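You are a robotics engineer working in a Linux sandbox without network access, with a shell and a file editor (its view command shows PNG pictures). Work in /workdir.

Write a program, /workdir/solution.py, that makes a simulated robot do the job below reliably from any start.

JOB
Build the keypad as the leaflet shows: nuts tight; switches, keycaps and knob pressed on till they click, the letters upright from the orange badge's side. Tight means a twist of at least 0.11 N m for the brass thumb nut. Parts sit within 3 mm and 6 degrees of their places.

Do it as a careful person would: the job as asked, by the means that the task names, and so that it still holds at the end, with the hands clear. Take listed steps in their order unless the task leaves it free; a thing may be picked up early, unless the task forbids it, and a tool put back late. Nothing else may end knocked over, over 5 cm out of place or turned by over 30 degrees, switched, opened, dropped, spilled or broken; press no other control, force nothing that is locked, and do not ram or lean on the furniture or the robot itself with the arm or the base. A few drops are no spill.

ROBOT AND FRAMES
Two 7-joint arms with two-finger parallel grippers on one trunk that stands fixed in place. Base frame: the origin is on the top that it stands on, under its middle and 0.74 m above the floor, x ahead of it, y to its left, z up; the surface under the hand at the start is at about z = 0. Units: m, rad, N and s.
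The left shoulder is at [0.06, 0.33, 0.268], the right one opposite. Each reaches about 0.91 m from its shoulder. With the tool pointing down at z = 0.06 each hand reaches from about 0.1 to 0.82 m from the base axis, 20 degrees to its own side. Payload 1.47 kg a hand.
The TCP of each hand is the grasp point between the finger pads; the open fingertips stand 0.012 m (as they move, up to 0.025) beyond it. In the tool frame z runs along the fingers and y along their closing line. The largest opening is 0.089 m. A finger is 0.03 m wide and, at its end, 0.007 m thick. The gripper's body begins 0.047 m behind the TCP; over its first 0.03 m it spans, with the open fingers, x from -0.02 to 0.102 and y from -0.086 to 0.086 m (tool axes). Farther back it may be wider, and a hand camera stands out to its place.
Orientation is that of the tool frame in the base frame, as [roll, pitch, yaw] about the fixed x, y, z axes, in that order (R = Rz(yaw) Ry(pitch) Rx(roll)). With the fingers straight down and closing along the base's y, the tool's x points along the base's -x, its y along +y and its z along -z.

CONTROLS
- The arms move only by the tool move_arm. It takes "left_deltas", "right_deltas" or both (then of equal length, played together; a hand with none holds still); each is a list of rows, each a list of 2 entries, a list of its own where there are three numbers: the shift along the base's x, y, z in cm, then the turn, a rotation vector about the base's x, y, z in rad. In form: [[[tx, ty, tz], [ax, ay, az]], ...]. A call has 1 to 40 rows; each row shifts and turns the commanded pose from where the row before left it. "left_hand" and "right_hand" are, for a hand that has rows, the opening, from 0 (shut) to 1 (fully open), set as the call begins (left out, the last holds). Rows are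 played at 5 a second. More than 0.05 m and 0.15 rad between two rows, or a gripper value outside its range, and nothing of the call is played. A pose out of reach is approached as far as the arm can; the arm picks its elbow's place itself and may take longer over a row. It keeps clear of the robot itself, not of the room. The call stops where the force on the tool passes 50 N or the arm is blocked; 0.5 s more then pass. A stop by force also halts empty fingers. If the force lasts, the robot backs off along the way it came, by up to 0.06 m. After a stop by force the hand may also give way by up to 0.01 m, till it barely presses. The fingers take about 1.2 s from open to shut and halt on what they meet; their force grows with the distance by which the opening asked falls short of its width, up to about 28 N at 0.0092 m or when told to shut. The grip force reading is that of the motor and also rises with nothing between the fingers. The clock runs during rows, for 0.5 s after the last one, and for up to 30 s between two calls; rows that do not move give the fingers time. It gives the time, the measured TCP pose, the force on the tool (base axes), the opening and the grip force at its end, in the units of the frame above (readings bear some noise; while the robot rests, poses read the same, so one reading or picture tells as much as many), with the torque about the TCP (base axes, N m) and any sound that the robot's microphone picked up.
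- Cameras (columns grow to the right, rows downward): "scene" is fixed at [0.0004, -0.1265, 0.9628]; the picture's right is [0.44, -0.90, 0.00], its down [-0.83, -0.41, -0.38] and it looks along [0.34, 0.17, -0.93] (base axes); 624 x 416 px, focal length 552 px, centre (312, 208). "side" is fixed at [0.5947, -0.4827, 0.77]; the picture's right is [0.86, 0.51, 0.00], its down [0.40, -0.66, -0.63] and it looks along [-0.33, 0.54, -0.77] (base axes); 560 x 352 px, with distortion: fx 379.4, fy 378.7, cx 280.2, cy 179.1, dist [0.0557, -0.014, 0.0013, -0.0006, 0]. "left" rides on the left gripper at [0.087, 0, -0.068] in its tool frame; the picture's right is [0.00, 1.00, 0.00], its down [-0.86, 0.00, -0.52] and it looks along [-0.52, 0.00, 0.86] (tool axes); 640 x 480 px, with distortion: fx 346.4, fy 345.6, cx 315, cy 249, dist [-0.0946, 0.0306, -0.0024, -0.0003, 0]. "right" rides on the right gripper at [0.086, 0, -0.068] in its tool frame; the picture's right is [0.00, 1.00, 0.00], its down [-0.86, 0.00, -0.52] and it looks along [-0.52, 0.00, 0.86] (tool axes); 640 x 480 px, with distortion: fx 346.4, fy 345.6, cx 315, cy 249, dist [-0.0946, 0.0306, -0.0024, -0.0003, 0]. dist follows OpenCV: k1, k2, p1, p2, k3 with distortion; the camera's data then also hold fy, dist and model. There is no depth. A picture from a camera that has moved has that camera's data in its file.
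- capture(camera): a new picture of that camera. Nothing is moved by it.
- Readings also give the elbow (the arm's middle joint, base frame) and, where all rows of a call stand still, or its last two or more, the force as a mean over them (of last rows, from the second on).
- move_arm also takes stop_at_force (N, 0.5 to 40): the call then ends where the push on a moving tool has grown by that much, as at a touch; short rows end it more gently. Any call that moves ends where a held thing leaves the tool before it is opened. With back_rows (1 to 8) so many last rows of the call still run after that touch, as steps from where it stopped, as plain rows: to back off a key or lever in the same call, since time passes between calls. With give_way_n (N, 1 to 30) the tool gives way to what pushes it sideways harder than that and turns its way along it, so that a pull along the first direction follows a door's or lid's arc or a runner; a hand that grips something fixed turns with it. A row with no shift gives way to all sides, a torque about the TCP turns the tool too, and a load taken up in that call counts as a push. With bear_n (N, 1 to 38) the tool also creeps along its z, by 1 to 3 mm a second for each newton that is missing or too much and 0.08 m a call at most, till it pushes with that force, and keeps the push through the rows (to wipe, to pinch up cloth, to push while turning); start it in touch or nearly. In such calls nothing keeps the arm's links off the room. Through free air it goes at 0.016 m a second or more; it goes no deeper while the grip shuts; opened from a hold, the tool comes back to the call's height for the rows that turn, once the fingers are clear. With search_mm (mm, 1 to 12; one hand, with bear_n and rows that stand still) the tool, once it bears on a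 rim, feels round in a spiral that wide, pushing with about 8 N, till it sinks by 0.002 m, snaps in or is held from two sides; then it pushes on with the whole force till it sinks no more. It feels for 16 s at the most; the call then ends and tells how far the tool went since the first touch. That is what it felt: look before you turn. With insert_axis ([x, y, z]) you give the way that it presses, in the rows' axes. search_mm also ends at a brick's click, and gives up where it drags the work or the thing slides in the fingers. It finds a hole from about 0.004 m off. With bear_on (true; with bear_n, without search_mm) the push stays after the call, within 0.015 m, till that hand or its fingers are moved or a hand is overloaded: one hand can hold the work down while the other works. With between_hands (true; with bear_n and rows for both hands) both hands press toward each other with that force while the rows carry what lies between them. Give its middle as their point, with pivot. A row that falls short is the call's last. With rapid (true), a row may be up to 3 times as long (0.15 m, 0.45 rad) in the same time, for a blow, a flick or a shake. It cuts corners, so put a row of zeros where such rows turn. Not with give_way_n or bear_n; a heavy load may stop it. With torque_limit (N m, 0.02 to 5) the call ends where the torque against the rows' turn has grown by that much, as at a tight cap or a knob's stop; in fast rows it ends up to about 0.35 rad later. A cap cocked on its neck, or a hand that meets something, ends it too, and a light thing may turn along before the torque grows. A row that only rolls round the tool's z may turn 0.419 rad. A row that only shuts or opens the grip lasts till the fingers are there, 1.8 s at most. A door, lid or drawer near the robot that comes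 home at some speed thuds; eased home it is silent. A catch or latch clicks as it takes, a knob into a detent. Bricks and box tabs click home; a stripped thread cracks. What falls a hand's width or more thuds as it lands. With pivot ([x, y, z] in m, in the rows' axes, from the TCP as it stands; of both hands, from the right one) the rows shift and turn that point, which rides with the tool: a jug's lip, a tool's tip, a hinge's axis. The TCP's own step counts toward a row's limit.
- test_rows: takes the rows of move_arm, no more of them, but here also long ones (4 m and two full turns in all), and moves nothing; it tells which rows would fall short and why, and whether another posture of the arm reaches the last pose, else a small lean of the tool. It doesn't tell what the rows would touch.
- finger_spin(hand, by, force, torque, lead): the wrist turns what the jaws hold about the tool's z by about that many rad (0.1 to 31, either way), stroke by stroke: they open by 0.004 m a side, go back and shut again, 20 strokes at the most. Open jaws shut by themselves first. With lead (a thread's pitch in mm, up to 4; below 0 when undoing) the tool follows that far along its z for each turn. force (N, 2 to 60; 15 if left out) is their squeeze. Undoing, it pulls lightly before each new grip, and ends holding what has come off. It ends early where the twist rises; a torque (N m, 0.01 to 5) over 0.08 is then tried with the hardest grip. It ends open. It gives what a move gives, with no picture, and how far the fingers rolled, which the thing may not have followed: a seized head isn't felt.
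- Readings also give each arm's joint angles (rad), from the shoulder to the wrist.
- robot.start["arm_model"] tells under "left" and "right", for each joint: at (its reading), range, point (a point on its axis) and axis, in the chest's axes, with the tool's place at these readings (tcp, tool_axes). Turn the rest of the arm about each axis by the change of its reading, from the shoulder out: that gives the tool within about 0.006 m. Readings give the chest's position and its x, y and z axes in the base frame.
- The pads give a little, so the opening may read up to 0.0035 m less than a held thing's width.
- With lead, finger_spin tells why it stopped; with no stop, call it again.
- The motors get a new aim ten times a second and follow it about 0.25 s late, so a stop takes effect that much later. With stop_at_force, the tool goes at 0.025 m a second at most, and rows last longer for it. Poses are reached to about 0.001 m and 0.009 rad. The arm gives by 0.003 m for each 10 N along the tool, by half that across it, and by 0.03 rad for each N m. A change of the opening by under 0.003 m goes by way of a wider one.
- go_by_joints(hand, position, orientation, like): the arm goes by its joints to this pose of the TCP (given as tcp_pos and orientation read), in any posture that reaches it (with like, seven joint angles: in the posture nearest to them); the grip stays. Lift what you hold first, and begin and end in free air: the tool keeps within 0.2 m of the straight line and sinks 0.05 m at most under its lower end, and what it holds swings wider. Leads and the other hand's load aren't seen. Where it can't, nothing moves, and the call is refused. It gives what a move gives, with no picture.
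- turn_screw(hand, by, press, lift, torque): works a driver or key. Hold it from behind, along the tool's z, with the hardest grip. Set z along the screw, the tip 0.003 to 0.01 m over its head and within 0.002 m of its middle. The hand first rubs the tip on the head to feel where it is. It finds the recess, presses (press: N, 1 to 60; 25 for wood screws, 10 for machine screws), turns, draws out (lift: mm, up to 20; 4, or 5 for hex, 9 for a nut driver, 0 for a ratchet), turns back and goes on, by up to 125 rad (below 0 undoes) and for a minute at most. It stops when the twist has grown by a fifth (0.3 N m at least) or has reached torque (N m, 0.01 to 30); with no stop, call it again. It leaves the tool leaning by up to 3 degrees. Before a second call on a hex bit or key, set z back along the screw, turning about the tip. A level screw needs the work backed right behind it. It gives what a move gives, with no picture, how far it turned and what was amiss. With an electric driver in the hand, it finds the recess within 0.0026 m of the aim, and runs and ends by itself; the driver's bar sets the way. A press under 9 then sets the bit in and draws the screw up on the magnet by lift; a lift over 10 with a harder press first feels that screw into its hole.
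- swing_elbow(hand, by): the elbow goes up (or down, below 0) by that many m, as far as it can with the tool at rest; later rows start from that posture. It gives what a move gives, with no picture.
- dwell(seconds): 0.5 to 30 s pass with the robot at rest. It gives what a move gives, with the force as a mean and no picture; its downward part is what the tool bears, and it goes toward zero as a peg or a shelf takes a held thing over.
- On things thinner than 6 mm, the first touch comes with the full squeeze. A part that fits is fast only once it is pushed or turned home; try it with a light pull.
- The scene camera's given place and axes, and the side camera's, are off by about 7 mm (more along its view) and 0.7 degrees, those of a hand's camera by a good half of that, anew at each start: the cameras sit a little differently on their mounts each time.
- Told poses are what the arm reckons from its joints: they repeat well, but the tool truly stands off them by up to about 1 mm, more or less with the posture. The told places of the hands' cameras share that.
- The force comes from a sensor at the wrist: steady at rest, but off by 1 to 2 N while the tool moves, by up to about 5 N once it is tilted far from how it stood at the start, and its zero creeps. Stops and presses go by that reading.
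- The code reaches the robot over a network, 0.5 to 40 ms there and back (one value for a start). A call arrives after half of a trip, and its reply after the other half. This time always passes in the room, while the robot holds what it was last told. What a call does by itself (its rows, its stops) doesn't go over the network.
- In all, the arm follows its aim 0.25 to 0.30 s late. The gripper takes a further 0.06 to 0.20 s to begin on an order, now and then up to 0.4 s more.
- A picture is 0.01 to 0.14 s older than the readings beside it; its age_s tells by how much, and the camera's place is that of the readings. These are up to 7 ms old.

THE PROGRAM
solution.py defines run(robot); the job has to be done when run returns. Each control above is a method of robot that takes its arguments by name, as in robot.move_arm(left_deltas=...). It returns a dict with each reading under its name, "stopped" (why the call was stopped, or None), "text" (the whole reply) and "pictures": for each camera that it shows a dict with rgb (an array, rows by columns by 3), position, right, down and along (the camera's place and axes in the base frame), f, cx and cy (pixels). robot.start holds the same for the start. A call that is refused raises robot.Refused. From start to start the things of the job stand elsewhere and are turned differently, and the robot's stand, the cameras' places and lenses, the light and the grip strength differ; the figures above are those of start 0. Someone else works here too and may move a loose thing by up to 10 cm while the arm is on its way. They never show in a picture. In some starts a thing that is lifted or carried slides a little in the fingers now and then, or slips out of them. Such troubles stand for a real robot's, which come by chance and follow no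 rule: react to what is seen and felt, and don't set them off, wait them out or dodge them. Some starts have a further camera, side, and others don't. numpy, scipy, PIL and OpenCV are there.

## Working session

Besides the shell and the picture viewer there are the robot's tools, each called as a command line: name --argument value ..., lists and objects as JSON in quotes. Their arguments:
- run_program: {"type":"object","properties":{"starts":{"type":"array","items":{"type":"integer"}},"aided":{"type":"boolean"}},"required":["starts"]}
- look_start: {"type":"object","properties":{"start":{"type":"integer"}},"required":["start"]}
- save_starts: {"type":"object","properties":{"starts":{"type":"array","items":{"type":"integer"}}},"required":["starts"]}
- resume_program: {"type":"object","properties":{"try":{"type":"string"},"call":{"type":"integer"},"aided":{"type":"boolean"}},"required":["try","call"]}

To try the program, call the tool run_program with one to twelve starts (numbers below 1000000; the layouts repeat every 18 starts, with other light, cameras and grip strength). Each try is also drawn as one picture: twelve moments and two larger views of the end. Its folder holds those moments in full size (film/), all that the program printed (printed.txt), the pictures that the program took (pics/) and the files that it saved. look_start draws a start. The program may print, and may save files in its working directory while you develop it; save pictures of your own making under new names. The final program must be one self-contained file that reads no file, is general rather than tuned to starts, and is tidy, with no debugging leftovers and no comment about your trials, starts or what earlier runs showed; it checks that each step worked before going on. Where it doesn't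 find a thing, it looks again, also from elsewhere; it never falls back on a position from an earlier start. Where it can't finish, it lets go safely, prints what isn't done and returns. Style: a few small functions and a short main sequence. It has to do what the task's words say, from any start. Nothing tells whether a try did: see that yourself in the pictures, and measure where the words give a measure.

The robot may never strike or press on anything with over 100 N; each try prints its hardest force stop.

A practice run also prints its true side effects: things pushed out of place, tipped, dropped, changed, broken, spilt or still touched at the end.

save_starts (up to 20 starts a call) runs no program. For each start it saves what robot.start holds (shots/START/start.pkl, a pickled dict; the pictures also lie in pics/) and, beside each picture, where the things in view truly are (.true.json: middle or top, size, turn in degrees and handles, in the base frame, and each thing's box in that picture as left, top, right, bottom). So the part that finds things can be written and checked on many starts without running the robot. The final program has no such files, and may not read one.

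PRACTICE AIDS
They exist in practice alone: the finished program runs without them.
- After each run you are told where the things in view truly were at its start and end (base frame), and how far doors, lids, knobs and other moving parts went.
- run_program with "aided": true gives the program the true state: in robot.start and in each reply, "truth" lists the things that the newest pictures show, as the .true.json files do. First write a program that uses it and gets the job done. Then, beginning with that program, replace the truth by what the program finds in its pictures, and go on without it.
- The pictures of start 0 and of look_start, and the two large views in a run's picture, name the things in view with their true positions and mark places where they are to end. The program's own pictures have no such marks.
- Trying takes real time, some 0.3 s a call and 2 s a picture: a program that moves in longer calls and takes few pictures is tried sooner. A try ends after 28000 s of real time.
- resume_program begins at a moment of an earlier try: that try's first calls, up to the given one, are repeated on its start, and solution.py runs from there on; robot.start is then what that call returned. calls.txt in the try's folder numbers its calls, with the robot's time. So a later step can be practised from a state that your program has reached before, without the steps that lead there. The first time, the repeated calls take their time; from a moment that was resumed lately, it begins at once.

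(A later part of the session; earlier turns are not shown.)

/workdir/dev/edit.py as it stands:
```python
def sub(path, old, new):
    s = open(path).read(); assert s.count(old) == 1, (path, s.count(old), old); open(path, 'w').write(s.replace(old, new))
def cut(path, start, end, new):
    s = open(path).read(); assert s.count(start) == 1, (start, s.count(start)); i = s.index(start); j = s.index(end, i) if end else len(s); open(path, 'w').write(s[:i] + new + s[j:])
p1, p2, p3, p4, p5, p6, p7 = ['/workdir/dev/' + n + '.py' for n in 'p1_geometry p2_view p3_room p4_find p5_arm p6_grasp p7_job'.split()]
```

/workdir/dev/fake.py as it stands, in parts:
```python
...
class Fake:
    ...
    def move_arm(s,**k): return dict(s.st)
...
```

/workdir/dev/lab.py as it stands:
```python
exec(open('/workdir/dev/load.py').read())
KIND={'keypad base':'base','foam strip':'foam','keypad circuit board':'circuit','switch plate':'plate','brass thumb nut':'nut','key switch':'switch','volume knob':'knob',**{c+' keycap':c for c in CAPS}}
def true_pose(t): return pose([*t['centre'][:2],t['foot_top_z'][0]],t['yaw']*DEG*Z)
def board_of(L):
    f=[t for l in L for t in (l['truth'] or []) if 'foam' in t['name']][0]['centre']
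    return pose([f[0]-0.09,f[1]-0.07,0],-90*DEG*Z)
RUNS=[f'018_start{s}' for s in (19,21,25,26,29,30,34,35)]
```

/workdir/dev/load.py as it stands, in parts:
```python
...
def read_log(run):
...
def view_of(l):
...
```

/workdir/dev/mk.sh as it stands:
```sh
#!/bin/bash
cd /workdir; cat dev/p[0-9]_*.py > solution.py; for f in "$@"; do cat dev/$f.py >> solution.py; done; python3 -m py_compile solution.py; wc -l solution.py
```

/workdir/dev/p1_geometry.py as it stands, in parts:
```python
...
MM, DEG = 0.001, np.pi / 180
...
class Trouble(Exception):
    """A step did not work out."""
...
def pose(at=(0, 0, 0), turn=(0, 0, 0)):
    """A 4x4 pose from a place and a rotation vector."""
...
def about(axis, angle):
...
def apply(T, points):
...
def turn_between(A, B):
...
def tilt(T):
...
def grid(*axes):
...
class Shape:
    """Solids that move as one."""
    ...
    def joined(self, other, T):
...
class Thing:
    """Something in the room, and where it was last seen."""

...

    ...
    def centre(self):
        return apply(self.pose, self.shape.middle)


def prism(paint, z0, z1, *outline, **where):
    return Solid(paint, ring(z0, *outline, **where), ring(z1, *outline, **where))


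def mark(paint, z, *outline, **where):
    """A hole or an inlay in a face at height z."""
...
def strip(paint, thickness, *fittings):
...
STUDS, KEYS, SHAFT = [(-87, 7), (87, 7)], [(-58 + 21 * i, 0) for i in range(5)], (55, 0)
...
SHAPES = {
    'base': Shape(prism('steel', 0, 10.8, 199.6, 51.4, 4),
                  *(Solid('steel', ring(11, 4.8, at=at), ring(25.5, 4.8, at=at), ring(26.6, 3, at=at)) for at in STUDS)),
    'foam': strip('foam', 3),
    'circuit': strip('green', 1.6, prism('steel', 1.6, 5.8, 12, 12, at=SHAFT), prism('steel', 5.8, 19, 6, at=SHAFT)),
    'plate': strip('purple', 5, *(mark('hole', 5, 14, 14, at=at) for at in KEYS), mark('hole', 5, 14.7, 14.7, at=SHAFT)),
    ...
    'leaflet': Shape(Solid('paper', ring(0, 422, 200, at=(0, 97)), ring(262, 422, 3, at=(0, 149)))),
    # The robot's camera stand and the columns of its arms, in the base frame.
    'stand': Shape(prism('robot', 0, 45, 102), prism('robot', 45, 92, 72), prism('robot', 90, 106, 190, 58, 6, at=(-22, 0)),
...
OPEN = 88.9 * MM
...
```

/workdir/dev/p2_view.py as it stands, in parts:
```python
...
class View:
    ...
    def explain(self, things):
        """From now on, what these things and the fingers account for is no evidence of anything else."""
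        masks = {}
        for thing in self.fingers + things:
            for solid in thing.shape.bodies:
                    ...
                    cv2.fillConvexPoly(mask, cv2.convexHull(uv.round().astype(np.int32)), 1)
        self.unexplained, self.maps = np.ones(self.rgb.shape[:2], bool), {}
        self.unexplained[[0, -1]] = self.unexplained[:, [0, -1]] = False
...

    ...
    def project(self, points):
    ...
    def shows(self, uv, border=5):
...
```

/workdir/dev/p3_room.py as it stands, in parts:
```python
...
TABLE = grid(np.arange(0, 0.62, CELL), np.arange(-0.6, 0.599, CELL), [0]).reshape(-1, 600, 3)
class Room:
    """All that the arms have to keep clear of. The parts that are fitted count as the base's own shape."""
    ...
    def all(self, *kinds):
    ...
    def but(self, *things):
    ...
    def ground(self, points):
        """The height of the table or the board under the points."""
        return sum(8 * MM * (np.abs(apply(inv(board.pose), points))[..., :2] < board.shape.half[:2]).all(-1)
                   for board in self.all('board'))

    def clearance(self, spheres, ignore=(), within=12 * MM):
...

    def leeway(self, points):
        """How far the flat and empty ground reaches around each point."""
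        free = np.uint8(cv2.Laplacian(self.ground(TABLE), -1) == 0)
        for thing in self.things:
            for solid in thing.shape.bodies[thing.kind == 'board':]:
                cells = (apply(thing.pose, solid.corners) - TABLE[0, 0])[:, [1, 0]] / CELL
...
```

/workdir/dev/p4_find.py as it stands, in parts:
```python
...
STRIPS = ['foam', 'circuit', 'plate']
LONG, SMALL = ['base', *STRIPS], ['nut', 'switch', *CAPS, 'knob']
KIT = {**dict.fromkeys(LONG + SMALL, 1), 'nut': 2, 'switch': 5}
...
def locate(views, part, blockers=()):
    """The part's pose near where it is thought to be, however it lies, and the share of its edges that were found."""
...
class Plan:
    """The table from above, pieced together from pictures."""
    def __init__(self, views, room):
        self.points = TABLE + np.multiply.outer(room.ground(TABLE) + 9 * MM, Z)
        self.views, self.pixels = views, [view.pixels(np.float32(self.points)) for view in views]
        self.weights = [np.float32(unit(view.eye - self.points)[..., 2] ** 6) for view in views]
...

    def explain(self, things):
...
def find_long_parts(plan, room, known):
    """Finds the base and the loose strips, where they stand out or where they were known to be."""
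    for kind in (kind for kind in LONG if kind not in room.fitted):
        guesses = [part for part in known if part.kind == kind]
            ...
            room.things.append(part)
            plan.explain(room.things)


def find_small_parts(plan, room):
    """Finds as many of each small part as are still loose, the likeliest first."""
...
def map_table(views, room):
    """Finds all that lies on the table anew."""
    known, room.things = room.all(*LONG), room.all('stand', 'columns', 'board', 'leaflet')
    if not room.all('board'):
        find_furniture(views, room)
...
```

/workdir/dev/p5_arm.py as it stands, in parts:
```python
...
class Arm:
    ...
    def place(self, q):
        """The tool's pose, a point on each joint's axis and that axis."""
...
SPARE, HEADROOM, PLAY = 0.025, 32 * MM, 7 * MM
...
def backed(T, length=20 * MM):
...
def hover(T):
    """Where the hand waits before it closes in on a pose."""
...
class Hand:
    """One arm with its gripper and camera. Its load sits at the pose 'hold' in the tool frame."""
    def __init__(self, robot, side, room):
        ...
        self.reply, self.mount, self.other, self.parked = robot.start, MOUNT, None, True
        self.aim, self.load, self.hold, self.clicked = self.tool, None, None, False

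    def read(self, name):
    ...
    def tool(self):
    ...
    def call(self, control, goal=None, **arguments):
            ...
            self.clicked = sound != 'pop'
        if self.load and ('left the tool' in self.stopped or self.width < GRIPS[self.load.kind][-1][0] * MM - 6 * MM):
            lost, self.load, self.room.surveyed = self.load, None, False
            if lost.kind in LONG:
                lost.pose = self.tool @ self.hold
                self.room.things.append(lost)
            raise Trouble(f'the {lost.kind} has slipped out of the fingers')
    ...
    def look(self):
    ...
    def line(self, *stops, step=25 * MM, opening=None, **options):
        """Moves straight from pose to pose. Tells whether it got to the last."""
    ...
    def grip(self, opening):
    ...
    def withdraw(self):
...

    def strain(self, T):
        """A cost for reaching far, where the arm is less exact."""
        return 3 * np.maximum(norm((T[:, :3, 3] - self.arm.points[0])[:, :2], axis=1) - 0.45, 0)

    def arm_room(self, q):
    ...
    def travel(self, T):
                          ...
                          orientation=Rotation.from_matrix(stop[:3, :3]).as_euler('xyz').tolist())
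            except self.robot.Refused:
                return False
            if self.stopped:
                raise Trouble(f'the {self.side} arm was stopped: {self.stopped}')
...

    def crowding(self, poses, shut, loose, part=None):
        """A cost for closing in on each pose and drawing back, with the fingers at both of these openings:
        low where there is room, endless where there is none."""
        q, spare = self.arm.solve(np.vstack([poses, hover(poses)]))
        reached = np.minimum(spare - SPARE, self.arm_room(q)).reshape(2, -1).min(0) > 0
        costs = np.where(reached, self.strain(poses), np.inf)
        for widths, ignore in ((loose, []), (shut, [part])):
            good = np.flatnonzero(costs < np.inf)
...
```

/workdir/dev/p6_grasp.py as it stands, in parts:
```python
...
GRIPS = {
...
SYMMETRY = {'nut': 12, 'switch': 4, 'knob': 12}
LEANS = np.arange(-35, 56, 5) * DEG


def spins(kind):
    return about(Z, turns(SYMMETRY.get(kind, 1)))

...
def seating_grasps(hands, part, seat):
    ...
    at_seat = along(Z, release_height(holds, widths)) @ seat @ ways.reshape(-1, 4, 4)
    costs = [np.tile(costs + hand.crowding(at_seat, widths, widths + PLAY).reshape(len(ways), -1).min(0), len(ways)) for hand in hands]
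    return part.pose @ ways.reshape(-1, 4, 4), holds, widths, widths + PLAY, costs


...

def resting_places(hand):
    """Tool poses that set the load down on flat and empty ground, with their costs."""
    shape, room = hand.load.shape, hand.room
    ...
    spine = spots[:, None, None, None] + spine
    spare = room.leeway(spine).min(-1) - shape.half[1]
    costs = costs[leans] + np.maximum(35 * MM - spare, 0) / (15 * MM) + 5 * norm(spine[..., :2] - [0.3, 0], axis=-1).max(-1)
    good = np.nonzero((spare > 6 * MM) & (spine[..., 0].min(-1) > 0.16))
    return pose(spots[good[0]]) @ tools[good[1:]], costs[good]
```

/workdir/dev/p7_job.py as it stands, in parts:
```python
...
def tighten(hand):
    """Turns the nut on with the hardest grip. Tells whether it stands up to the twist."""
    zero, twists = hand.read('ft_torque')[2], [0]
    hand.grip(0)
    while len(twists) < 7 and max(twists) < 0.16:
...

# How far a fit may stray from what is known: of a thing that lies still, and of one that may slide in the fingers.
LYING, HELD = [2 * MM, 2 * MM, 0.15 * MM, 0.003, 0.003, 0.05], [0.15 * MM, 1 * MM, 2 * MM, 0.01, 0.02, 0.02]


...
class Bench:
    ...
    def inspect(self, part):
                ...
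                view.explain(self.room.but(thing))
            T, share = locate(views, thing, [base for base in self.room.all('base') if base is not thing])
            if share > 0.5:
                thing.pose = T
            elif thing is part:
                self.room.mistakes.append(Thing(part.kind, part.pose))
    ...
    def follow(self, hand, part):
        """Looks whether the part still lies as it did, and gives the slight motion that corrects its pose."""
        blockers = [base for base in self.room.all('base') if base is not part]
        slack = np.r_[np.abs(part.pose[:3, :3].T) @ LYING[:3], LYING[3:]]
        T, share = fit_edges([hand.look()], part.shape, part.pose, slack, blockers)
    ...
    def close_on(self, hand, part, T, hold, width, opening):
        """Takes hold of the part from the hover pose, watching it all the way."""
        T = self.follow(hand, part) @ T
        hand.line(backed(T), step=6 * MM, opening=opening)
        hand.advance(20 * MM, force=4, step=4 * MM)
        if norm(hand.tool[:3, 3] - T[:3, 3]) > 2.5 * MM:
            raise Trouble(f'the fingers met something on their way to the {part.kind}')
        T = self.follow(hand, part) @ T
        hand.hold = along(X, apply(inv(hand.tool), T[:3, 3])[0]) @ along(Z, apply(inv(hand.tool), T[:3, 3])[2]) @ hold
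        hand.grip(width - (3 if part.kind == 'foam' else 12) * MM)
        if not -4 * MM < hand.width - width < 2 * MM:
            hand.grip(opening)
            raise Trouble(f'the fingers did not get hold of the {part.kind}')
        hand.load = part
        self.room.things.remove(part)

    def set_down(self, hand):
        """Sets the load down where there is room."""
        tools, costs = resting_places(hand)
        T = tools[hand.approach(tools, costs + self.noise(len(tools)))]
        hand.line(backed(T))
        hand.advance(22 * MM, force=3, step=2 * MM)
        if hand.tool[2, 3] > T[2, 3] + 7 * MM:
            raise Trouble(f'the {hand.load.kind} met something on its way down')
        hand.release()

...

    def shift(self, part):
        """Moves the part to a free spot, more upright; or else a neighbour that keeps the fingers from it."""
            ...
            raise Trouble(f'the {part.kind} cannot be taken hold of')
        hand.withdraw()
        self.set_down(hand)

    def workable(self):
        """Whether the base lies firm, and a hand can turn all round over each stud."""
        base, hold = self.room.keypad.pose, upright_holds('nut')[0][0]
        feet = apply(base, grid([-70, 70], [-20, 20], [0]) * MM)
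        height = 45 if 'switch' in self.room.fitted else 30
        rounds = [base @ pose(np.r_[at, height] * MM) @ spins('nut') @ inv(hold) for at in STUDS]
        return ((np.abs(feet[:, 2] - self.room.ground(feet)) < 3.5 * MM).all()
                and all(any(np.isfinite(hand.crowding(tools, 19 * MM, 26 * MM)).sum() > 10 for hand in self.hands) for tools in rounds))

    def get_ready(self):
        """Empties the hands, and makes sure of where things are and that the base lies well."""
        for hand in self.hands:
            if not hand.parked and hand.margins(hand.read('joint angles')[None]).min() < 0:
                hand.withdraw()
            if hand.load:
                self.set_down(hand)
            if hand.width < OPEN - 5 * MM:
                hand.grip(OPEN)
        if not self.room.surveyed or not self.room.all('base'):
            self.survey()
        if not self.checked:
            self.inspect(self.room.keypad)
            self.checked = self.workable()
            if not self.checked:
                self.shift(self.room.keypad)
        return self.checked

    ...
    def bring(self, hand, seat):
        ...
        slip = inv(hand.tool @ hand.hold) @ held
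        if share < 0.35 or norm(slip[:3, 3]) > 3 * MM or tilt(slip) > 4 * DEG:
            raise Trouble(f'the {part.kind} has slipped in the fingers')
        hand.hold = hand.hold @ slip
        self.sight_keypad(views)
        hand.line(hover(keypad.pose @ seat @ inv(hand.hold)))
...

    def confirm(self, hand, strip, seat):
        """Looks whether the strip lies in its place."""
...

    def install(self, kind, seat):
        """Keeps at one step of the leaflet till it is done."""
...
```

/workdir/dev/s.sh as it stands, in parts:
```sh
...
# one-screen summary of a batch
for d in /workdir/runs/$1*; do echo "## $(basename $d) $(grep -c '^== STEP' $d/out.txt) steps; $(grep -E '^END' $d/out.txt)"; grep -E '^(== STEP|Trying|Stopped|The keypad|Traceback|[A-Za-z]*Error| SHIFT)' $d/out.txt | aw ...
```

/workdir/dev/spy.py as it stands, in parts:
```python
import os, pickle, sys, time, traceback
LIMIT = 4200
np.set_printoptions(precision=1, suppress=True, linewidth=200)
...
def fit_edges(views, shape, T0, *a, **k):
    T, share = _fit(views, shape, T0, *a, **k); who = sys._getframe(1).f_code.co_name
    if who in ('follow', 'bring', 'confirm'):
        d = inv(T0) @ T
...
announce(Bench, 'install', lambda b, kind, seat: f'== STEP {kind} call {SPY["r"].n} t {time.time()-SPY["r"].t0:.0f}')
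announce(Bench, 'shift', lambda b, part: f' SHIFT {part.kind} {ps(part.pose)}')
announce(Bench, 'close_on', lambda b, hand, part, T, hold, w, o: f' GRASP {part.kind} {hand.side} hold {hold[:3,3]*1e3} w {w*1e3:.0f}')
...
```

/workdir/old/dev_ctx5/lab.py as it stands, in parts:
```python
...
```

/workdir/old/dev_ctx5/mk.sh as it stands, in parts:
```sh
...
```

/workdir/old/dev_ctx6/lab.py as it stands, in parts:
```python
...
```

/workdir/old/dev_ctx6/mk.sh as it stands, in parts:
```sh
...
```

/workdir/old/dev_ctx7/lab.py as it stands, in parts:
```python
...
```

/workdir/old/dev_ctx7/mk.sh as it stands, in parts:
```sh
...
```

```bash
cd /workdir; cp -r dev old/dev_ctx8; cat > tmp/ed1.py <<'E'
exec(open('/workdir/dev/edit.py').read())
sub(p1, '''        return apply(self.pose, self.shape.middle)
''', '''        return apply(self.pose, self.shape.middle)

    def covers(self, points, margin=0.0):
        """Which of the points lie over or under the thing."""
        return (np.abs(apply(inv(self.pose), points))[..., :2] < self.shape.half[:2] + margin).all(-1)
''')
sub(p1, '''    # The robot's camera stand''', '''    # The ground that the base and the fingers take up when it is set down.
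    'site': Shape(mark('wood', 0, 224, 86)),
    # The robot's camera stand''')
sub(p3, '''        return sum(8 * MM * (np.abs(apply(inv(board.pose), points))[..., :2] < board.shape.half[:2]).all(-1)
                   for board in self.all('board'))
''', '''        return sum(8 * MM * board.covers(points) for board in self.all('board'))

    def litter(self, spot):
        """The loose parts that lie on that thing or right beside it."""
        return [part for part in self.all(*STRIPS, *SMALL) if spot.covers(apply(part.pose, part.shape.skin), 5 * MM).any()]
''')
sub(p3, '''    def leeway(self, points):
        """How far the flat and empty ground reaches around each point."""''', '''    def leeway(self, points, things):
        """How far the ground is flat and free of these things around each point."""''')
sub(p3, '''        for thing in self.things:
            for solid in thing.shape.bodies[thing.kind == 'board':]:''', '''        for thing in things:
            for solid in thing.shape.solids[thing.kind == 'board':]:''')

# what is seen on top of the keypad
cut(p2, '''        masks = {}
        for thing in self.fingers + things:''', '''        self.unexplained, self.maps = np.ones''', '''        solids = [(solid.paint, apply(thing.pose, solid.skin)) for thing in self.fingers + things for solid in thing.shape.solids]
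        masks = {}
        for paint, points in sorted(solids, key=lambda solid: solid[1][:, 2].max()):
            uv = self.project(points[(points - self.eye) @ self.camera[:3, 2] > 0.02])
            if paint != 'wood' and self.shows(uv, -40).any():
                outline = cv2.convexHull(uv.round().astype(np.int32))
                for under in masks.values() if paint in ('foam', 'green', 'purple') else ():
                    cv2.fillConvexPoly(under, outline, 0)
                paint = 'green' if paint == 'hole' else paint  # the circuit board shows through the plate
                cv2.fillConvexPoly(masks.setdefault(paint, np.zeros(self.rgb.shape[:2], np.uint8)), outline, 1)
''')
sub(p4, '''        self.points = TABLE + np.multiply.outer(room.ground(TABLE) + 9 * MM, Z)
''', '''        tops = [room.ground(TABLE)] + [part.covers(TABLE) * (part.centre[2] + 5 * MM) for part in room.all(*LONG)]
        self.points = TABLE + np.multiply.outer(np.max(tops, 0) + 9 * MM, Z)
''')
sub(p4, '''    plan.explain(room.things)
    find_small_parts(plan, room)''', '''    find_small_parts(Plan(views, room), room)''')

# the hand
sub(p5, '''        self.aim, self.load, self.hold, self.clicked = self.tool, None, None, False
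''', '''        self.aim, self.load, self.hold, self.empty_width = self.tool, None, None, 0.0
        self.clicked, self.shunned = False, []
''')
sub(p5, '''self.width < GRIPS[self.load.kind][-1][0] * MM - 6 * MM):''', '''self.width < self.empty_width):''')
sub(p5, '''            except self.robot.Refused:
                return False''', '''            except self.robot.Refused:
                self.shunned.append(T)
                return False''')
sub(p5, '''    def strain(self, T):
        """A cost for reaching far, where the arm is less exact."""
        return 3 * np.maximum(norm((T[:, :3, 3] - self.arm.points[0])[:, :2], axis=1) - 0.45, 0)
''', '''    def reach(self, T):
        return norm((T[..., :3, 3] - self.arm.points[0])[..., :2], axis=-1)

    def strain(self, T):
        """A cost for reaching far, where the arm is less exact, and for poses like those that did not work."""
        likeness = (1 - norm(T[:, :3, 3] - other[:3, 3], axis=1) / 0.06 - norm(turn_between(other, T), axis=1) / 0.6
                    for other in self.shunned)
        return 3 * np.maximum(self.reach(T) - 0.45, 0) + sum(3 * np.maximum(like, 0) for like in likeness)
''')
sub(p5, '''        costs = np.where(reached, self.strain(poses), np.inf)''', '''        costs = np.where(reached, self.strain(hover(poses)), np.inf)''')

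# grasps and places
sub(p6, '''    costs = [np.tile(costs + hand.crowding(at_seat, widths, widths + PLAY).reshape(len(ways), -1).min(0), len(ways)) for hand in hands]
    return part.pose @ ways.reshape(-1, 4, 4), holds, widths, widths + PLAY, costs
''', '''    costs = [costs + hand.crowding(at_seat, widths, widths + PLAY).reshape(len(ways), -1).min(0)
             + (np.inf if part.kind == 'nut' and hand.reach(seat) < SPINNING else 0) for hand in hands]
    return part.pose @ ways.reshape(-1, 4, 4), holds, widths, widths + PLAY, np.tile(costs, len(ways))
''')
sub(p6, '''LEANS = np.arange(-35, 56, 5) * DEG
''', '''LEANS = np.arange(-35, 56, 5) * DEG

# The middle of the work, and the least reach for spinning a nut: any nearer, the elbow swings out to the wall.
MIDDLE, SPINNING = [0.3, 0], 0.26
''')
sub(p6, '''def resting_places(hand):
    """Tool poses that set the load down on flat and empty ground, with their costs."""''', '''def building_site(room):
    """A flat place for the base near the middle, with as few parts in its way as may be."""
    spots = grid(np.arange(0.24, 0.345, 0.01), np.arange(-0.1, 0.105, 0.01), [0])
    spots[:, 2] = room.ground(spots)
    sites = [Thing('site', pose(spot, np.pi / 2 * Z)) for spot in spots]
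    spare = room.leeway(spots[:, None] + np.outer(np.linspace(-80, 80, 33), Y) * MM, room.but(*room.all(*KIT))).min(1)
    costs = [len(room.litter(site)) for site in sites] + 99 * (spare < 45 * MM) + 10 * norm(spots[:, :2] - MIDDLE, axis=1)
    return sites[costs.argmin()]


def resting_places(hand, sites):
    """Tool poses that set the load down on flat and empty ground, but not on these sites, with their costs."""''')
sub(p6, '''    spare = room.leeway(spine).min(-1) - shape.half[1]
    costs = costs[leans] + np.maximum(35 * MM - spare, 0) / (15 * MM) + 5 * norm(spine[..., :2] - [0.3, 0], axis=-1).max(-1)
''', '''    spare = room.leeway(spine, [*room.things, *sites]).min(-1) - shape.half[1]
    away = norm(spine[..., :2] - MIDDLE, axis=-1).max(-1)
    costs = costs[leans] + np.maximum(35 * MM - spare, 0) / (15 * MM) + (30 if hand.load.kind == 'base' else 5) * away
''')

# the job
sub(p7, '''    zero, twists = hand.read('ft_torque')[2], [0]
''', '''    hand.line(hand.aim @ about(Z, min(2.1 + hand.sign * hand.read('joint angles')[6], 0)))  # back from the wrist's limit
    zero, twists = hand.read('ft_torque')[2], [0]
''')
sub(p7, '''[base for base in self.room.all('base') if base is not thing])''', '''[other for other in self.room.all(*LONG) if other is not thing])''')
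sub(p7, '''        blockers = [base for base in self.room.all('base') if base is not part]
''', '''        blockers = [other for other in self.room.all(*LONG) if other is not part]
''')
sub(p7, '''        T = self.follow(hand, part) @ T
        hand.line(backed(T), step=6 * MM, opening=opening)
        hand.advance(20 * MM, force=4, step=4 * MM)
        if norm(hand.tool[:3, 3] - T[:3, 3]) > 2.5 * MM:
            raise Trouble(f'the fingers met something on their way to the {part.kind}')
''', '''        T = self.follow(hand, part) @ T
        hand.shunned.append(hover(T))
        hand.line(backed(T), step=6 * MM, opening=opening)
        hand.advance(20 * MM, force=4, step=4 * MM)
        if norm(hand.tool[:3, 3] - T[:3, 3]) > 2.5 * MM:
            raise Trouble(f'the fingers do not get down to the {part.kind}')
''')
sub(p7, '''        hand.grip(width - (3 if part.kind == 'foam' else 12) * MM)
''', '''        squeeze = (3 if part.kind == 'foam' else 12) * MM
        hand.grip(width - squeeze)
''')
sub(p7, '''        hand.load = part
        self.room.things.remove(part)

    def set_down(self, hand):
        """Sets the load down where there is room."""
        tools, costs = resting_places(hand)
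''', '''        hand.load, hand.empty_width = part, (hand.width + width - squeeze) / 2
        hand.shunned.pop()
        self.room.things.remove(part)

    def set_down(self, hand, *sites):
        """Sets the load down where there is room. If it touches down too soon, the table needs another look."""
        tools, costs = resting_places(hand, sites)
''')
sub(p7, '''        if hand.tool[2, 3] > T[2, 3] + 7 * MM:
            raise Trouble(f'the {hand.load.kind} met something on its way down')
''', '''        self.room.surveyed &= hand.tool[2, 3] < T[2, 3] + 7 * MM
''')
sub(p7, '''    def shift(self, part):''', '''    def shift(self, part, *sites):''')
sub(p7, '''        hand.withdraw()
        self.set_down(hand)
''', '''        hand.withdraw()
        self.set_down(hand, *sites)
''')
cut(p7, '''    def workable(self):''', '''    def get_ready(self):''', '''    def workable(self):
        """Whether the base lies firm and well out on the table, and a hand can turn all round over each stud."""
        base, hold = self.room.keypad.pose, upright_holds('nut')[0][0]
        feet = apply(base, grid([-70, 70], [-20, 20], [0]) * MM)
        if (np.abs(feet[:, 2] - self.room.ground(feet)) > 3.5 * MM).any() or feet[:, 0].min() < 0.18:
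            return False
        height = 45 if 'switch' in self.room.fitted else 30
        rounds = [base @ pose(np.r_[at, height] * MM) @ spins('nut') @ inv(hold) for at in STUDS]
        return all(any(hand.reach(tools[0]) > SPINNING and np.isfinite(hand.crowding(tools, 19 * MM, 26 * MM)).sum() > 10
                       for hand in self.hands) for tools in rounds)

    def move_base(self):
        """Takes one step toward a better place for the base: clears a part from there, or else moves the base."""
        site = building_site(self.room)
        for part in self.room.litter(site)[:1]:
            self.inspect(part)
            return self.shift(part, site)
        return self.shift(self.room.keypad)

''')
sub(p7, '''                self.shift(self.room.keypad)
        return self.checked''', '''                self.move_base()
        return self.checked''')
sub(p7, '''        if share < 0.35 or norm(slip[:3, 3]) > 3 * MM or tilt(slip) > 4 * DEG:
            raise Trouble(f'the {part.kind} has slipped in the fingers')
        hand.hold = hand.hold @ slip
''', '''        if share > 0.35:
            hand.hold = hand.hold @ slip
        if share <= 0.35 or norm(slip[:3, 3]) > 3 * MM or tilt(slip) > 4 * DEG:
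            raise Trouble(f'the {part.kind} has slipped in the fingers')
''')
cut(p7, '''    def confirm(self, hand, strip, seat):''', '''    def install(self, kind, seat):''', '''    def seated(self, strip, seat):
        return norm(apart(strip.shape, strip.pose, self.room.keypad.pose @ seat), axis=1).max() < 2.5 * MM

    def confirm(self, hand, strip, seat):
        """Looks whether the strip lies in its place."""
        keypad = self.room.keypad
        hand.grip(OPEN)
        strip.pose, share = fit_edges([hand.look()], strip.shape, keypad.pose @ seat, LAID, [keypad])
        if share < 0.4 or not self.seated(strip, seat):
            raise Trouble(f'the {strip.kind} does not seem to sit in its place')

    def work_on(self, kind, seat):
        """Fits a part of this kind, or first moves what has to be moved for that. Tells whether it is fitted."""
        keypad, parts = self.room.keypad, self.room.all(kind)
        if not parts:
            self.room.surveyed = False
            raise Trouble(f'no {kind} is to be seen')
        litter = [part for part in self.room.litter(keypad) if part.kind != kind]
        part = min(litter or parts, key=lambda part: norm(part.centre - apply(keypad.pose, seat[:3, 3])) + 0.1 * self.noise(1)[0])
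        self.inspect(part)
        if litter or not (kind in STRIPS and self.seated(part, seat)):
            fit = not litter and (kind in STRIPS or tilt(part.pose) < 8 * DEG)
            hand = fit and self.grasp(part, seating_grasps(self.hands, part, keypad.pose @ seat))
            if not hand:
                self.shift(part)
                return False
            self.fasten(hand, seat)
            if kind in STRIPS:
                self.confirm(hand, part, seat)
        keypad.shape = keypad.shape.joined(part.shape, seat)
        self.room.things.remove(part)
        self.room.fitted.append(kind)
        self.checked = kind != 'nut'
        return True

''')
sub(p7, '''# How far a fit may stray from what is known: of a thing that lies still, and of one that may slide in the fingers.
LYING, HELD = [2 * MM, 2 * MM, 0.15 * MM, 0.003, 0.003, 0.05], [0.15 * MM, 1 * MM, 2 * MM, 0.01, 0.02, 0.02]
''', '''# How far a fit may stray from what is known: of a thing that lies still, of one that may slide in the fingers,
# and of a strip that is laid on the studs.
LYING = [2 * MM, 2 * MM, 0.15 * MM, 0.003, 0.003, 0.05]
HELD = [0.15 * MM, 1 * MM, 2 * MM, 0.01, 0.02, 0.02]
LAID = [0.5 * MM, 0.5 * MM, 2 * MM, 0.02, 0.03, 0.03]
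''')
E
python3 tmp/ed1.py && dev/mk.sh spy; grep -h "confirm " runs/028_*/out.txt | cut -c1-130; ls tmp/*.py | tr '\n' ' '; cat tmp/w1.py | head -50
```

```text
1573 solution.py
  confirm foam pic 20 share 1.00 moved [-0.2  0.3 -0.1] [-0.   0.2 -0. ] ERR [ 0.2 -0.  -0.8] dy -0.2 true tilt 0
  confirm circuit pic 27 share 0.87 moved [-0.7 -0.   0.7] [ 0.4  0.3 -0. ] ERR [-0.3  0.7  0. ] dy -0.2 true tilt 0
  confirm plate pic 34 share 0.94 moved [-0.4 -0.4 -0.5] [ 0.5 -0.  -0. ] ERR [-0.6 -0.4 -0.1] dy -0.2 true tilt 0
  confirm foam pic 16 share 1.00 moved [ 0.5  0.1 -0.5] [ 0.4 -0.1 -0.1] ERR [ 0.7 -0.4 -0.8] dy 0.2 true tilt 0
  confirm circuit pic 53 share 0.92 moved [ 0.3 -0.2  1.5] [ 1.8 -0.1 -0.1] ERR [-0.2 -0.4 -0.9] dy 0.4 true tilt 0
  confirm plate pic 74 share 0.88 moved [0.1 0.1 0.1] [-0.3 -0.1 -0.1] ERR [-0.  -0.4 -0.2] dy 0.3 true tilt 0
  confirm foam pic 18 share 1.00 moved [ 0.5 -0.  -0.1] [-0.  -0.3  0.2] ERR [-0.  -0.4 -0.6] dy 0.0 true tilt 0
  confirm circuit pic 25 share 0.77 moved [0.6 0.7 0.1] [0.  0.1 0. ] ERR [ 0.5 -0.1 -0.7] dy -0.1 true tilt 0
  confirm plate pic 32 share 0.90 moved [ 0.3  0.2 -0.2] [-0.4 -0.  -0.1] ERR [ 0.4 -0.9 -0. ] dy -0.2 true tilt 0
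  confirm foam pic 16 share 1.00 moved [0.4 0.1 0.2] [ 0.  -0.2 -0.1] ERR [ 0.1  0.4 -0.5] dy -0.0 true tilt 0
  confirm circuit pic 23 share 0.88 moved [-0.2  0.   0.5] [-0.5  0.2  0.1] ERR [-0.7  0.3  0.2] dy -0.1 true tilt 0
  confirm foam pic 16 share 0.99 moved [-0.3  0.1  0. ] [ 0.1 -0.3  0. ] ERR [ 0.2 -0.4 -0.6] dy -0.5 true tilt 0
  confirm circuit pic 23 share 0.89 moved [-0.3  0.5  0. ] [ 0.2 -0.4  0.2] ERR [ 0.2  1.2 -0.4] dy -0.5 true tilt 0
  confirm plate pic 30 share 0.85 moved [-0.   0.2 -0.2] [-0.2 -0.   0. ] ERR [ 0.4 -0.6 -0.1] dy -0.3 true tilt 0
  confirm foam pic 26 share 1.00 moved [-0.3  0.  -0.2] [ 0.1  0.3 -0.1] ERR [ 0.4  0.2 -0.7] dy 0.1 true tilt 0
  confirm circuit pic 33 share 0.90 moved [-0.1 -0.2  0.2] [ 0.5 -0.   0.1] ERR [-0.3 -0.1 -0.1] dy 0.2 true tilt 0
  confirm plate pic 40 share 0.93 moved [ 0.3  0.4 -0.3] [-0.7  0.   0.3] ERR [-0.4 -0.6  0.2] dy -0.4 true tilt 0
  confirm foam pic 16 share 1.00 moved [ 0.  -0.1  0.1] [-0.1  0.   0.1] ERR [ 0.1  0.7 -0.2] dy 0.3 true tilt 0
  confirm circuit pic 23 share 0.91 moved [ 0.3  0.1 -0. ] [-0.   0.2  0. ] ERR [-0.5  0.3 -0.4] dy 0.3 true tilt 0
  confirm plate pic 30 share 0.96 moved [-0.1 -0.2  0.4] [ 0.3 -0.3 -0. ] ERR [-0.2  0.3  0.3] dy 0.3 true tilt 0
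  confirm foam pic 16 share 1.00 moved [ 0.1  0.2 -0. ] [0.4 0.1 0.1] ERR [ 0.1 -0.  -0.3] dy 0.1 true tilt 0
  confirm circuit pic 23 share 0.93 moved [ 0.1 -0.1 -0. ] [0.6 0.  0.2] ERR [ 0.1 -0.7 -0.5] dy 0.2 true tilt 0
  confirm plate pic 30 share 0.98 moved [-0.   0.1 -0.5] [ 0.1  0.1 -0.1] ERR [-1.   0.1 -0.5] dy -0.0 true tilt 0
  confirm foam pic 16 share 1.00 moved [-0.  -0.2  0. ] [ 0.2 -0.1 -0. ] ERR [ 0.2  0.1 -0.3] dy -0.1 true tilt 0
  confirm circuit pic 23 share 0.96 moved [-0.4  0.1 -0.4] [ 0.1 -0.3 -0.1] ERR [ 0.2  0.1 -0.6] dy -0.2 true tilt 0
  confirm plate pic 30 share 0.93 moved [-0.   0.  -0.3] [0.3 0.  0. ] ERR [-0.3  0.4 -0.3] dy -0.0 true tilt 0
tmp/ed1.py tmp/truth.py tmp/v1.py tmp/v10.py tmp/v11.py tmp/v2.py tmp/v3.py tmp/v4.py tmp/v5.py tmp/v6.py tmp/v7.py tmp/v8.py tmp/v9.py tmp/w1.py tmp/w2.py tmp/x1.py tmp/x2.py tmp/x3.py tmp/x4.py tmp/x5.py tmp/x6.py tmp/x7.py tmp/x8.py tmp/y1.py exec(open('/workdir/dev/lab.py').read())
import itertools
ims=[]
for r in sys.argv[1:] or RUNS:
    L=read_log(r); S=[l for l in L if l['tag']=='survey']; V=[view_of(l) for l in S]; t=time.time()
    for cam in ('left','right'):
        F=[l for l in L if l['tag']=='finger' and l['cam']==cam]; old=[l for l in S if l['cam']==cam][0]['mount']
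        m,sh=fit_mount([(dict(l['pic'],rgb=cv2.imdecode(l['pic']['rgb'],1)),l['width']) for l in F],MOUNT); print('  mount',ps(inv(old)@m),round(sh,2))
    t=time.time(); room=Room(); map_table(V,room)
    print(r,'t',round(time.time()-t,1),len(room.all('cloth')),len(room.all(*KIT)))
    TT=[t for l in S for t in l['truth'] if t['name'] in KIND]; out=''
    for p in room.all(*KIT):
        c=[t for t in TT if KIND[t['name']]==p.kind]; t=min(c,key=lambda t:norm(t['centre']-p.centre)) if c else None
        out+=f' {p.kind} '+(f'e{norm(p.centre-t["centre"])*1e3:.0f} t{tilt(p.pose)/DEG:.0f}/{t["tilt"]}' if t else str((p.centre*1e3).round().tolist()))+(' FLIP' if p.kind in LONG and np.cos(np.arctan2(p.pose[1,0],p.pose[0,0])-t['yaw']*DEG)<0 else '')+';'
    print(out); out=''
    C=[l for l in L if isinstance(l['tag'],dict)]
    for _,g in itertools.groupby(C,key=lambda l:str(l['tag'])):
        g=list(g); t=g[0]['tag']; kind=KIND.get(t['name'])
        if kind is None: continue
        now=[u for u in g[-1]['truth'] if u['name']==t['name'] and norm(np.subtract(u['centre'],t['centre']))<0.002]
        part=min(room.all(kind),key=lambda p:norm(p.centre-t['centre'])); V=[view_of(l) for l in g]; t0=time.time()
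        for v in V: v.explain(room.but(part))
        T,share=locate(V,part,[k for k in room.all('base') if k is not part])
        e=(apply(T,part.shape.middle)-t['centre'])*1e3; dy=(np.degrees(np.arctan2(T[1,0],T[0,0]))-t['yaw']+180)%360-180
        if kind=='switch': dy=(dy+45)%90-45
        if kind in('nut','knob'): dy=0
        bad=norm(e[:2])>1.2 or abs(e[2])>1.3 or abs(dy)>2 or abs(tilt(T)/DEG-t['tilt'])>3 or share<0.55 or kind=='base'
        if bad: print(f'    {kind:7} n{len(V)} {"" if now else "MOVED"} e{e.round(1)} tilt {tilt(T)/DEG:.1f}/{t["tilt"]} dy {dy:.1f} share {share:.2f} {time.time()-t0:.1f}s')
```

```bash
cd /workdir; cat > tmp/y2.py <<'E'
exec(open('/workdir/dev/lab.py').read())
import itertools
def keypad_shape(fitted):
    s=SHAPES['base']
    for (k,at,h) in STEPS[:len(fitted)]: s=s.joined(SHAPES[k],pose(np.r_[at,h]*MM))
    return s
def room_of(l):
    room=Room(); room.fitted=list(l['fitted']); room.things=[Thing(k,T,keypad_shape(l['fitted']) if k=='base' else None) for k,T in l['things'] if k!='cloth']; return room
if __name__=='__main__':
  for r in sys.argv[1:]:
    L=read_log(r); n=0
    for tag,g in itertools.groupby(L,key=lambda l:l['tag']):
        S=list(g)
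        if tag!='survey' or len(S)<8 or n>1: continue
        n+=1; V=[view_of(l) for l in S]; t=time.time(); room=room_of(S[0]); map_table(V,room)
        TT=[t for l in S for t in l['truth'] if t['name'] in KIND]; out=''
        for p in room.all(*KIT):
            c=[t for t in TT if KIND[t['name']]==p.kind]; u=min(c,key=lambda t:norm(t['centre']-p.centre)) if c else None
            e=norm((p.centre-u["centre"])[:2])*1e3 if u else 99
            if e>3: out+=f' {p.kind} e{e:.0f} {(p.centre*1e3).round().tolist()};'
        print(r,'fitted',len(room.fitted),'t',round(time.time()-t,1),len(room.all('cloth')),len(room.all(*KIT))+len(room.fitted),out)
        if not room.fitted:
            site=building_site(room); print('    site',site.centre*1e3,[p.kind for p in room.litter(site)], 'litter',[p.kind for p in room.litter(room.keypad)])
E
python3 tmp/y2.py 028_start{73,76,77,81,84,85,86,87,88,89} 020_start{39,43,46,47}
cat > tmp/y3.py <<'E'
__name__='x'; exec(open('/workdir/tmp/y2.py').read())
L=read_log('028_start84')
for i in (37,47,57,67):
    room=room_of(L[i]); V=[view_of(l) for l in L[i-1:i+1]]; p=room.keypad
    for v in V: v.explain(room.but(p))
    T,share=locate(V,p,[o for o in room.all(*LONG) if o is not p]); print(ps(p.pose),ps(T),share)
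E
python3 tmp/y3.py
```

```text
028_start73 fitted 0 t 8.1 5 17  knob e99 [130.0, 16.0, 8.0];
    site [320.  -0.   8.] [] litter []
028_start76 fitted 0 t 8.2 4 17  switch e73 [246.0, 144.0, 23.0]; knob e99 [212.0, -248.0, 10.0];
    site [300.  -0.   8.] [] litter []
028_start76 fitted 1 t 8.8 5 17  switch e73 [247.0, 144.0, 24.0]; knob e99 [212.0, -244.0, 11.0];
028_start77 fitted 0 t 8.2 3 17 
    site [290.  -0.   8.] ['nut', 'green', 'switch'] litter []
028_start77 fitted 0 t 9.0 3 17 
    site [290.  -0.   8.] ['green', 'switch', 'nut'] litter []
028_start81 fitted 0 t 8.2 5 17  knob e99 [186.0, -37.0, 10.0];
    site [300.  20.   8.] [] litter []
028_start81 fitted 4 t 8.8 5 17  knob e99 [186.0, -37.0, 8.0];
028_start84 fitted 0 t 8.3 4 17  knob e99 [199.0, -100.0, 15.0];
    site [290.  -0.   8.] [] litter []
028_start84 fitted 2 t 8.0 6 17  knob e99 [199.0, -99.0, 18.0];
028_start85 fitted 0 t 7.3 4 17  knob e99 [212.0, -92.0, 18.0];
    site [290. -30.   8.] ['white'] litter []
028_start86 fitted 0 t 7.8 5 17  knob e99 [168.0, -270.0, 16.0]; red e3 [110.0, -101.0, 9.0]; nut e4 [57.0, 170.0, 13.0];
    site [290. -50.   8.] [] litter []
028_start87 fitted 0 t 7.8 4 17  knob e99 [177.0, 1.0, 10.0];
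    site [310.  40.   8.] [] litter []
028_start88 fitted 0 t 7.4 4 17  knob e99 [182.0, 25.0, 9.0];
    site [300.  -0.   8.] ['switch'] litter []
028_start89 fitted 0 t 7.7 4 17  knob e99 [278.0, -362.0, 9.0];
    site [280.  -0.   8.] [] litter []
[265.3   0.1   6.3] [  0.2   0.1 -90. ] [264.7   0.9   7.2] [ -2.4   1.  -90.2] 0.6817499
[265.1   1.4   6.4] [  0.   -0.1 -89.9] [263.2   3.8   0.5] [ -4.8   4.6 -90.5] 0.8461765
[265.2   1.6   6.2] [  0.1   0.  -90. ] [270.3   4.    6.6] [-17.8  -0.1  90. ] 0.7416642
[265.   -0.4   5.5] [  0.1  -0.2 -90. ] [266.7   0.5   7.5] [-6.7  1.6 89.6] 0.71624815Traceback (most recent call last):
  File "/workdir/tmp/y2.py", line 15, in <module>
    n+=1; V=[view_of(l) for l in S]; t=time.time(); room=room_of(S[0]); map_table(V,room)
                                                         ~~~~~~~^^^^^^
  File "/workdir/tmp/y2.py", line 8, in room_of
    room=Room(); room.fitted=list(l['fitted']); room.things=[Thing(k,T,keypad_shape(l['fitted']) if k=='base' else None) for k,T in l['things'] if k!='cloth']; return room
                                                             ~~~~~^^^^^^^^^^^^^^^^^^^^^^^^^^^^^^^^^^^^^^^^^^^^^^^^^^^^^^
  File "/workdir/dev/p1_geometry.py", line 185, in __init__
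    self.kind, self.pose, self.shape = kind, T, shape or SHAPES[kind]
                                                         ~~~~~~^^^^^^
KeyError: 'trunk'
```

```bash
cd /workdir; cat > tmp/ed2.py <<'E'
exec(open('/workdir/dev/edit.py').read())
sub(p1, '''    """Something in the room, and where it was last seen."""''', '''    """Something in the room, where it was last seen, and whether a close look has borne that out."""''')
sub(p1, '''        self.kind, self.pose, self.shape = kind, T, shape or SHAPES[kind]''', '''        self.kind, self.pose, self.shape, self.sure = kind, T, shape or SHAPES[kind], False''')
sub(p4, '''    for kind in (kind for kind in LONG if kind not in room.fitted):''', '''    for kind in (kind for kind in LONG if kind not in room.fitted and not room.all(kind)):''')
sub(p4, '''    """Finds all that lies on the table anew."""
    known, room.things = room.all(*LONG), room.all('stand', 'columns', 'board', 'leaflet')
''', '''    """Finds all that lies on the table anew, but for a base that is known for sure."""
    known = room.all(*LONG)
    room.things = room.all('stand', 'columns', 'board', 'leaflet') + [base for base in room.all('base') if base.sure]
''')
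sub(p5, '''                lost.pose = self.tool @ self.hold
''', '''                lost.pose, lost.sure = self.tool @ self.hold, False
''')
sub(p5, '''    def crowding(self, poses, shut, loose, part=None):
        """A cost for closing in on each pose and drawing back, with the fingers at both of these openings:
        low where there is room, endless where there is none."""''', '''    def crowding(self, poses, shut, loose, part=None, gone=()):
        """A cost for closing in on each pose and drawing back, with the fingers loose and shut on the part,
        once some things are gone: low where there is room, endless where there is none."""''')
sub(p5, '''((loose, []), (shut, [part])):''', '''((loose, gone), (shut, [*gone, part])):''')
sub(p7, '''            if share > 0.5:
                thing.pose = T
''', '''            thing.sure = share > 0.5
            if thing.sure:
                thing.pose = T
''')
sub(p7, '''        base, hold = self.room.keypad.pose, upright_holds('nut')[0][0]
''', '''        base, hold, loose = self.room.keypad.pose, upright_holds('nut')[0][0], self.room.all(*STRIPS, *SMALL)
''')
sub(p7, '''        return all(any(hand.reach(tools[0]) > SPINNING and np.isfinite(hand.crowding(tools, 19 * MM, 26 * MM)).sum() > 10
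                       for hand in self.hands) for tools in rounds)''', '''        return all(any(np.isfinite(hand.crowding(tools, 19 * MM, 26 * MM, gone=loose)).sum() > 10
                       for hand in self.hands if hand.reach(tools[0]) > SPINNING) for tools in rounds)''')
sub(p7, '''            self.inspect(self.room.keypad)
            self.checked = self.workable()
''', '''            keypad = self.room.keypad
            if not (keypad.sure and any(part.kind in STRIPS for part in self.room.litter(keypad))):  # hidden by a strip
                self.inspect(keypad)
            self.checked = self.workable()
''')
E
python3 tmp/ed2.py; cat > dev/drop.py <<'E'


NUM = int(os.getcwd().rsplit('start', 1)[-1]) if 'start' in os.getcwd() else 0
if NUM % 2: STEPS = [s for s in STEPS if s[0] != 'nut']
DICE, DROPS = np.random.default_rng(NUM), [0]
_call = Hand.call
def call(self, control, goal=None, **a):
    ok = _call(self, control, goal, **a)
    who = [sys._getframe(k).f_code.co_name for k in range(1, 6)]
    if self.load and DROPS[0] < 6 and ok and not {'press_on', 'screw_on', 'lay_on', 'release', 'tighten', 'grip'} & set(who) and DICE.random() < 0.055:
        DROPS[0] += 1; w = self.width; print(f' DROP {self.load.kind} at {ps(self.tool @ self.hold)} in {who[1:3]}')
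        rows = {self.side + '_deltas': [[[0, 0, 0], [0, 0, 0]]]}
        self.robot.move_arm(**rows, **{self.side + '_hand': min((w + 8 * MM) / OPEN, 1)})
        _call(self, self.robot.move_arm, goal, **rows, **{self.side + '_hand': max((w - 12 * MM) / OPEN, 0)})
    return ok
Hand.call = call
E
sed -i "s/| SHIFT)' /| SHIFT| DROP)' /; s|/^ SHIFT/{print s\": shift \"\$2; next}|/^ SHIFT/{print s\": shift \"\$2; next} /^ DROP/{print s\": DROP \"\$2; next}|" dev/s.sh; cat dev/s.sh; sed -i "s/if who in ('follow', 'bring', 'confirm'):/if who in ('follow', 'bring', 'confirm'):/; s/LIMIT = 4200/LIMIT = 4500/; s/lambda b, part: f' SHIFT/lambda b, part, *a: f' SHIFT/" dev/spy.py; dev/mk.sh spy drop; python3 tmp/y2.py 028_start84 028_start77; cat > tmp/y4.py <<'E'
__name__='x'; exec(open('/workdir/tmp/y2.py').read())
class R: pass
for run,s in (('028_start77',5),('028_start85',13),('028_start73',1),('028_start86',14),('028_start81',9),('028_start84',12)):
    L=read_log(run); l=L[10]; r=R(); r.start=pickle.load(open(f'/workdir/shots/{s}/start.pkl','rb')); b=Bench(r); b.room.things=room_of(l).things
    t=time.time(); print(run,b.workable(),time.time()-t)
    h=b.hands[0]; h.load=b.room.keypad; b.room.things.remove(h.load); h.hold=upright_holds('base')[0][0]; h.reply=dict(h.reply,left_width=0.052)
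    site=building_site(b.room); b.room.things=b.room.but(*b.room.litter(site))
    tools,costs=resting_places(h,()); o=h.options(tools,0.052,0.059,costs); print('  ',site.centre,[(round(c,1),ps(tools[i]@h.hold)) for c,i in o[:2]])
E
python3 tmp/y4.py
```

```text
#!/bin/bash
# one-screen summary of a batch
for d in /workdir/runs/$1*; do echo "## $(basename $d) $(grep -c '^== STEP' $d/out.txt) steps; $(grep -E '^END' $d/out.txt)"; grep -E '^(== STEP|Trying|Stopped|The keypad|Traceback|[A-Za-z]*Error| SHIFT| DROP)' $d/out.txt | awk '/^== STEP/{s=$3; next} /^ SHIFT/{print s": shift "$2; next} /^ DROP/{print s": DROP "$2; next} {sub(/Trying again: /,""); print s": "$0}' | uniq -c | sed 's/^ *1 //; s/^ *\([0-9]*\) /\1x /' | cut -c1-${2:-90} | head -${3:-14} | tr '\n' '|'; echo; done
1593 solution.py
028_start84 fitted 0 t 7.4 4 17  knob e99 [199.0, -100.0, 15.0];
    site [290.  -0.   8.] [] litter []
028_start84 fitted 2 t 7.3 6 17  knob e99 [199.0, -99.0, 18.0];
028_start77 fitted 0 t 8.1 3 17 
    site [290.  -0.   8.] ['nut', 'green', 'switch'] litter []
028_start77 fitted 0 t 9.1 3 17 
    site [290.  -0.   8.] ['green', 'switch', 'nut'] litter []
028_start77 False 0.0005459785461425781
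   [ 0.29  -0.     0.008] [(np.float64(4.2), '[300. -10.   8.] [ 0.  0. 90.]'), (np.float64(4.2), '[300. -10.   8.] [  0.   0. -90.]')]
028_start85 False 0.0003147125244140625
   [ 0.29  -0.03   0.008] [(np.float64(4.5), '[300.   0.   8.] [  0.   0. 120.]'), (np.float64(4.6), '[290.  10.   8.] [  0.   0. 120.]')]
028_start73 False 0.000301361083984375
   [ 0.32  -0.     0.008] [(np.float64(2.9), '[330.   0.   8.] [ 0.  0. 90.]'), (np.float64(2.9), '[330.   0.   8.] [  0.   0. -90.]')]
028_start86 True 0.0374600887298584
   [ 0.29  -0.05   0.008] [(np.float64(4.5), '[250.   0.   8.] [  0.   0. 120.]'), (np.float64(4.5), '[250. -10.   8.] [  0.   0. 120.]')]
028_start81 True 0.03624367713928223
   [0.3   0.02  0.008] [(np.float64(3.7), '[290.   0.   8.] [  0.   0. -90.]'), (np.float64(3.7), '[290.   0.   8.] [ 0.  0. 90.]')]
028_start84 True 0.03940582275390625
   [ 0.29  -0.     0.008] [(np.float64(3.3), '[280.  20.   8.] [ 0.  0. 90.]'), (np.float64(3.3), '[280.  20.   8.] [  0.   0. -90.]')]
```

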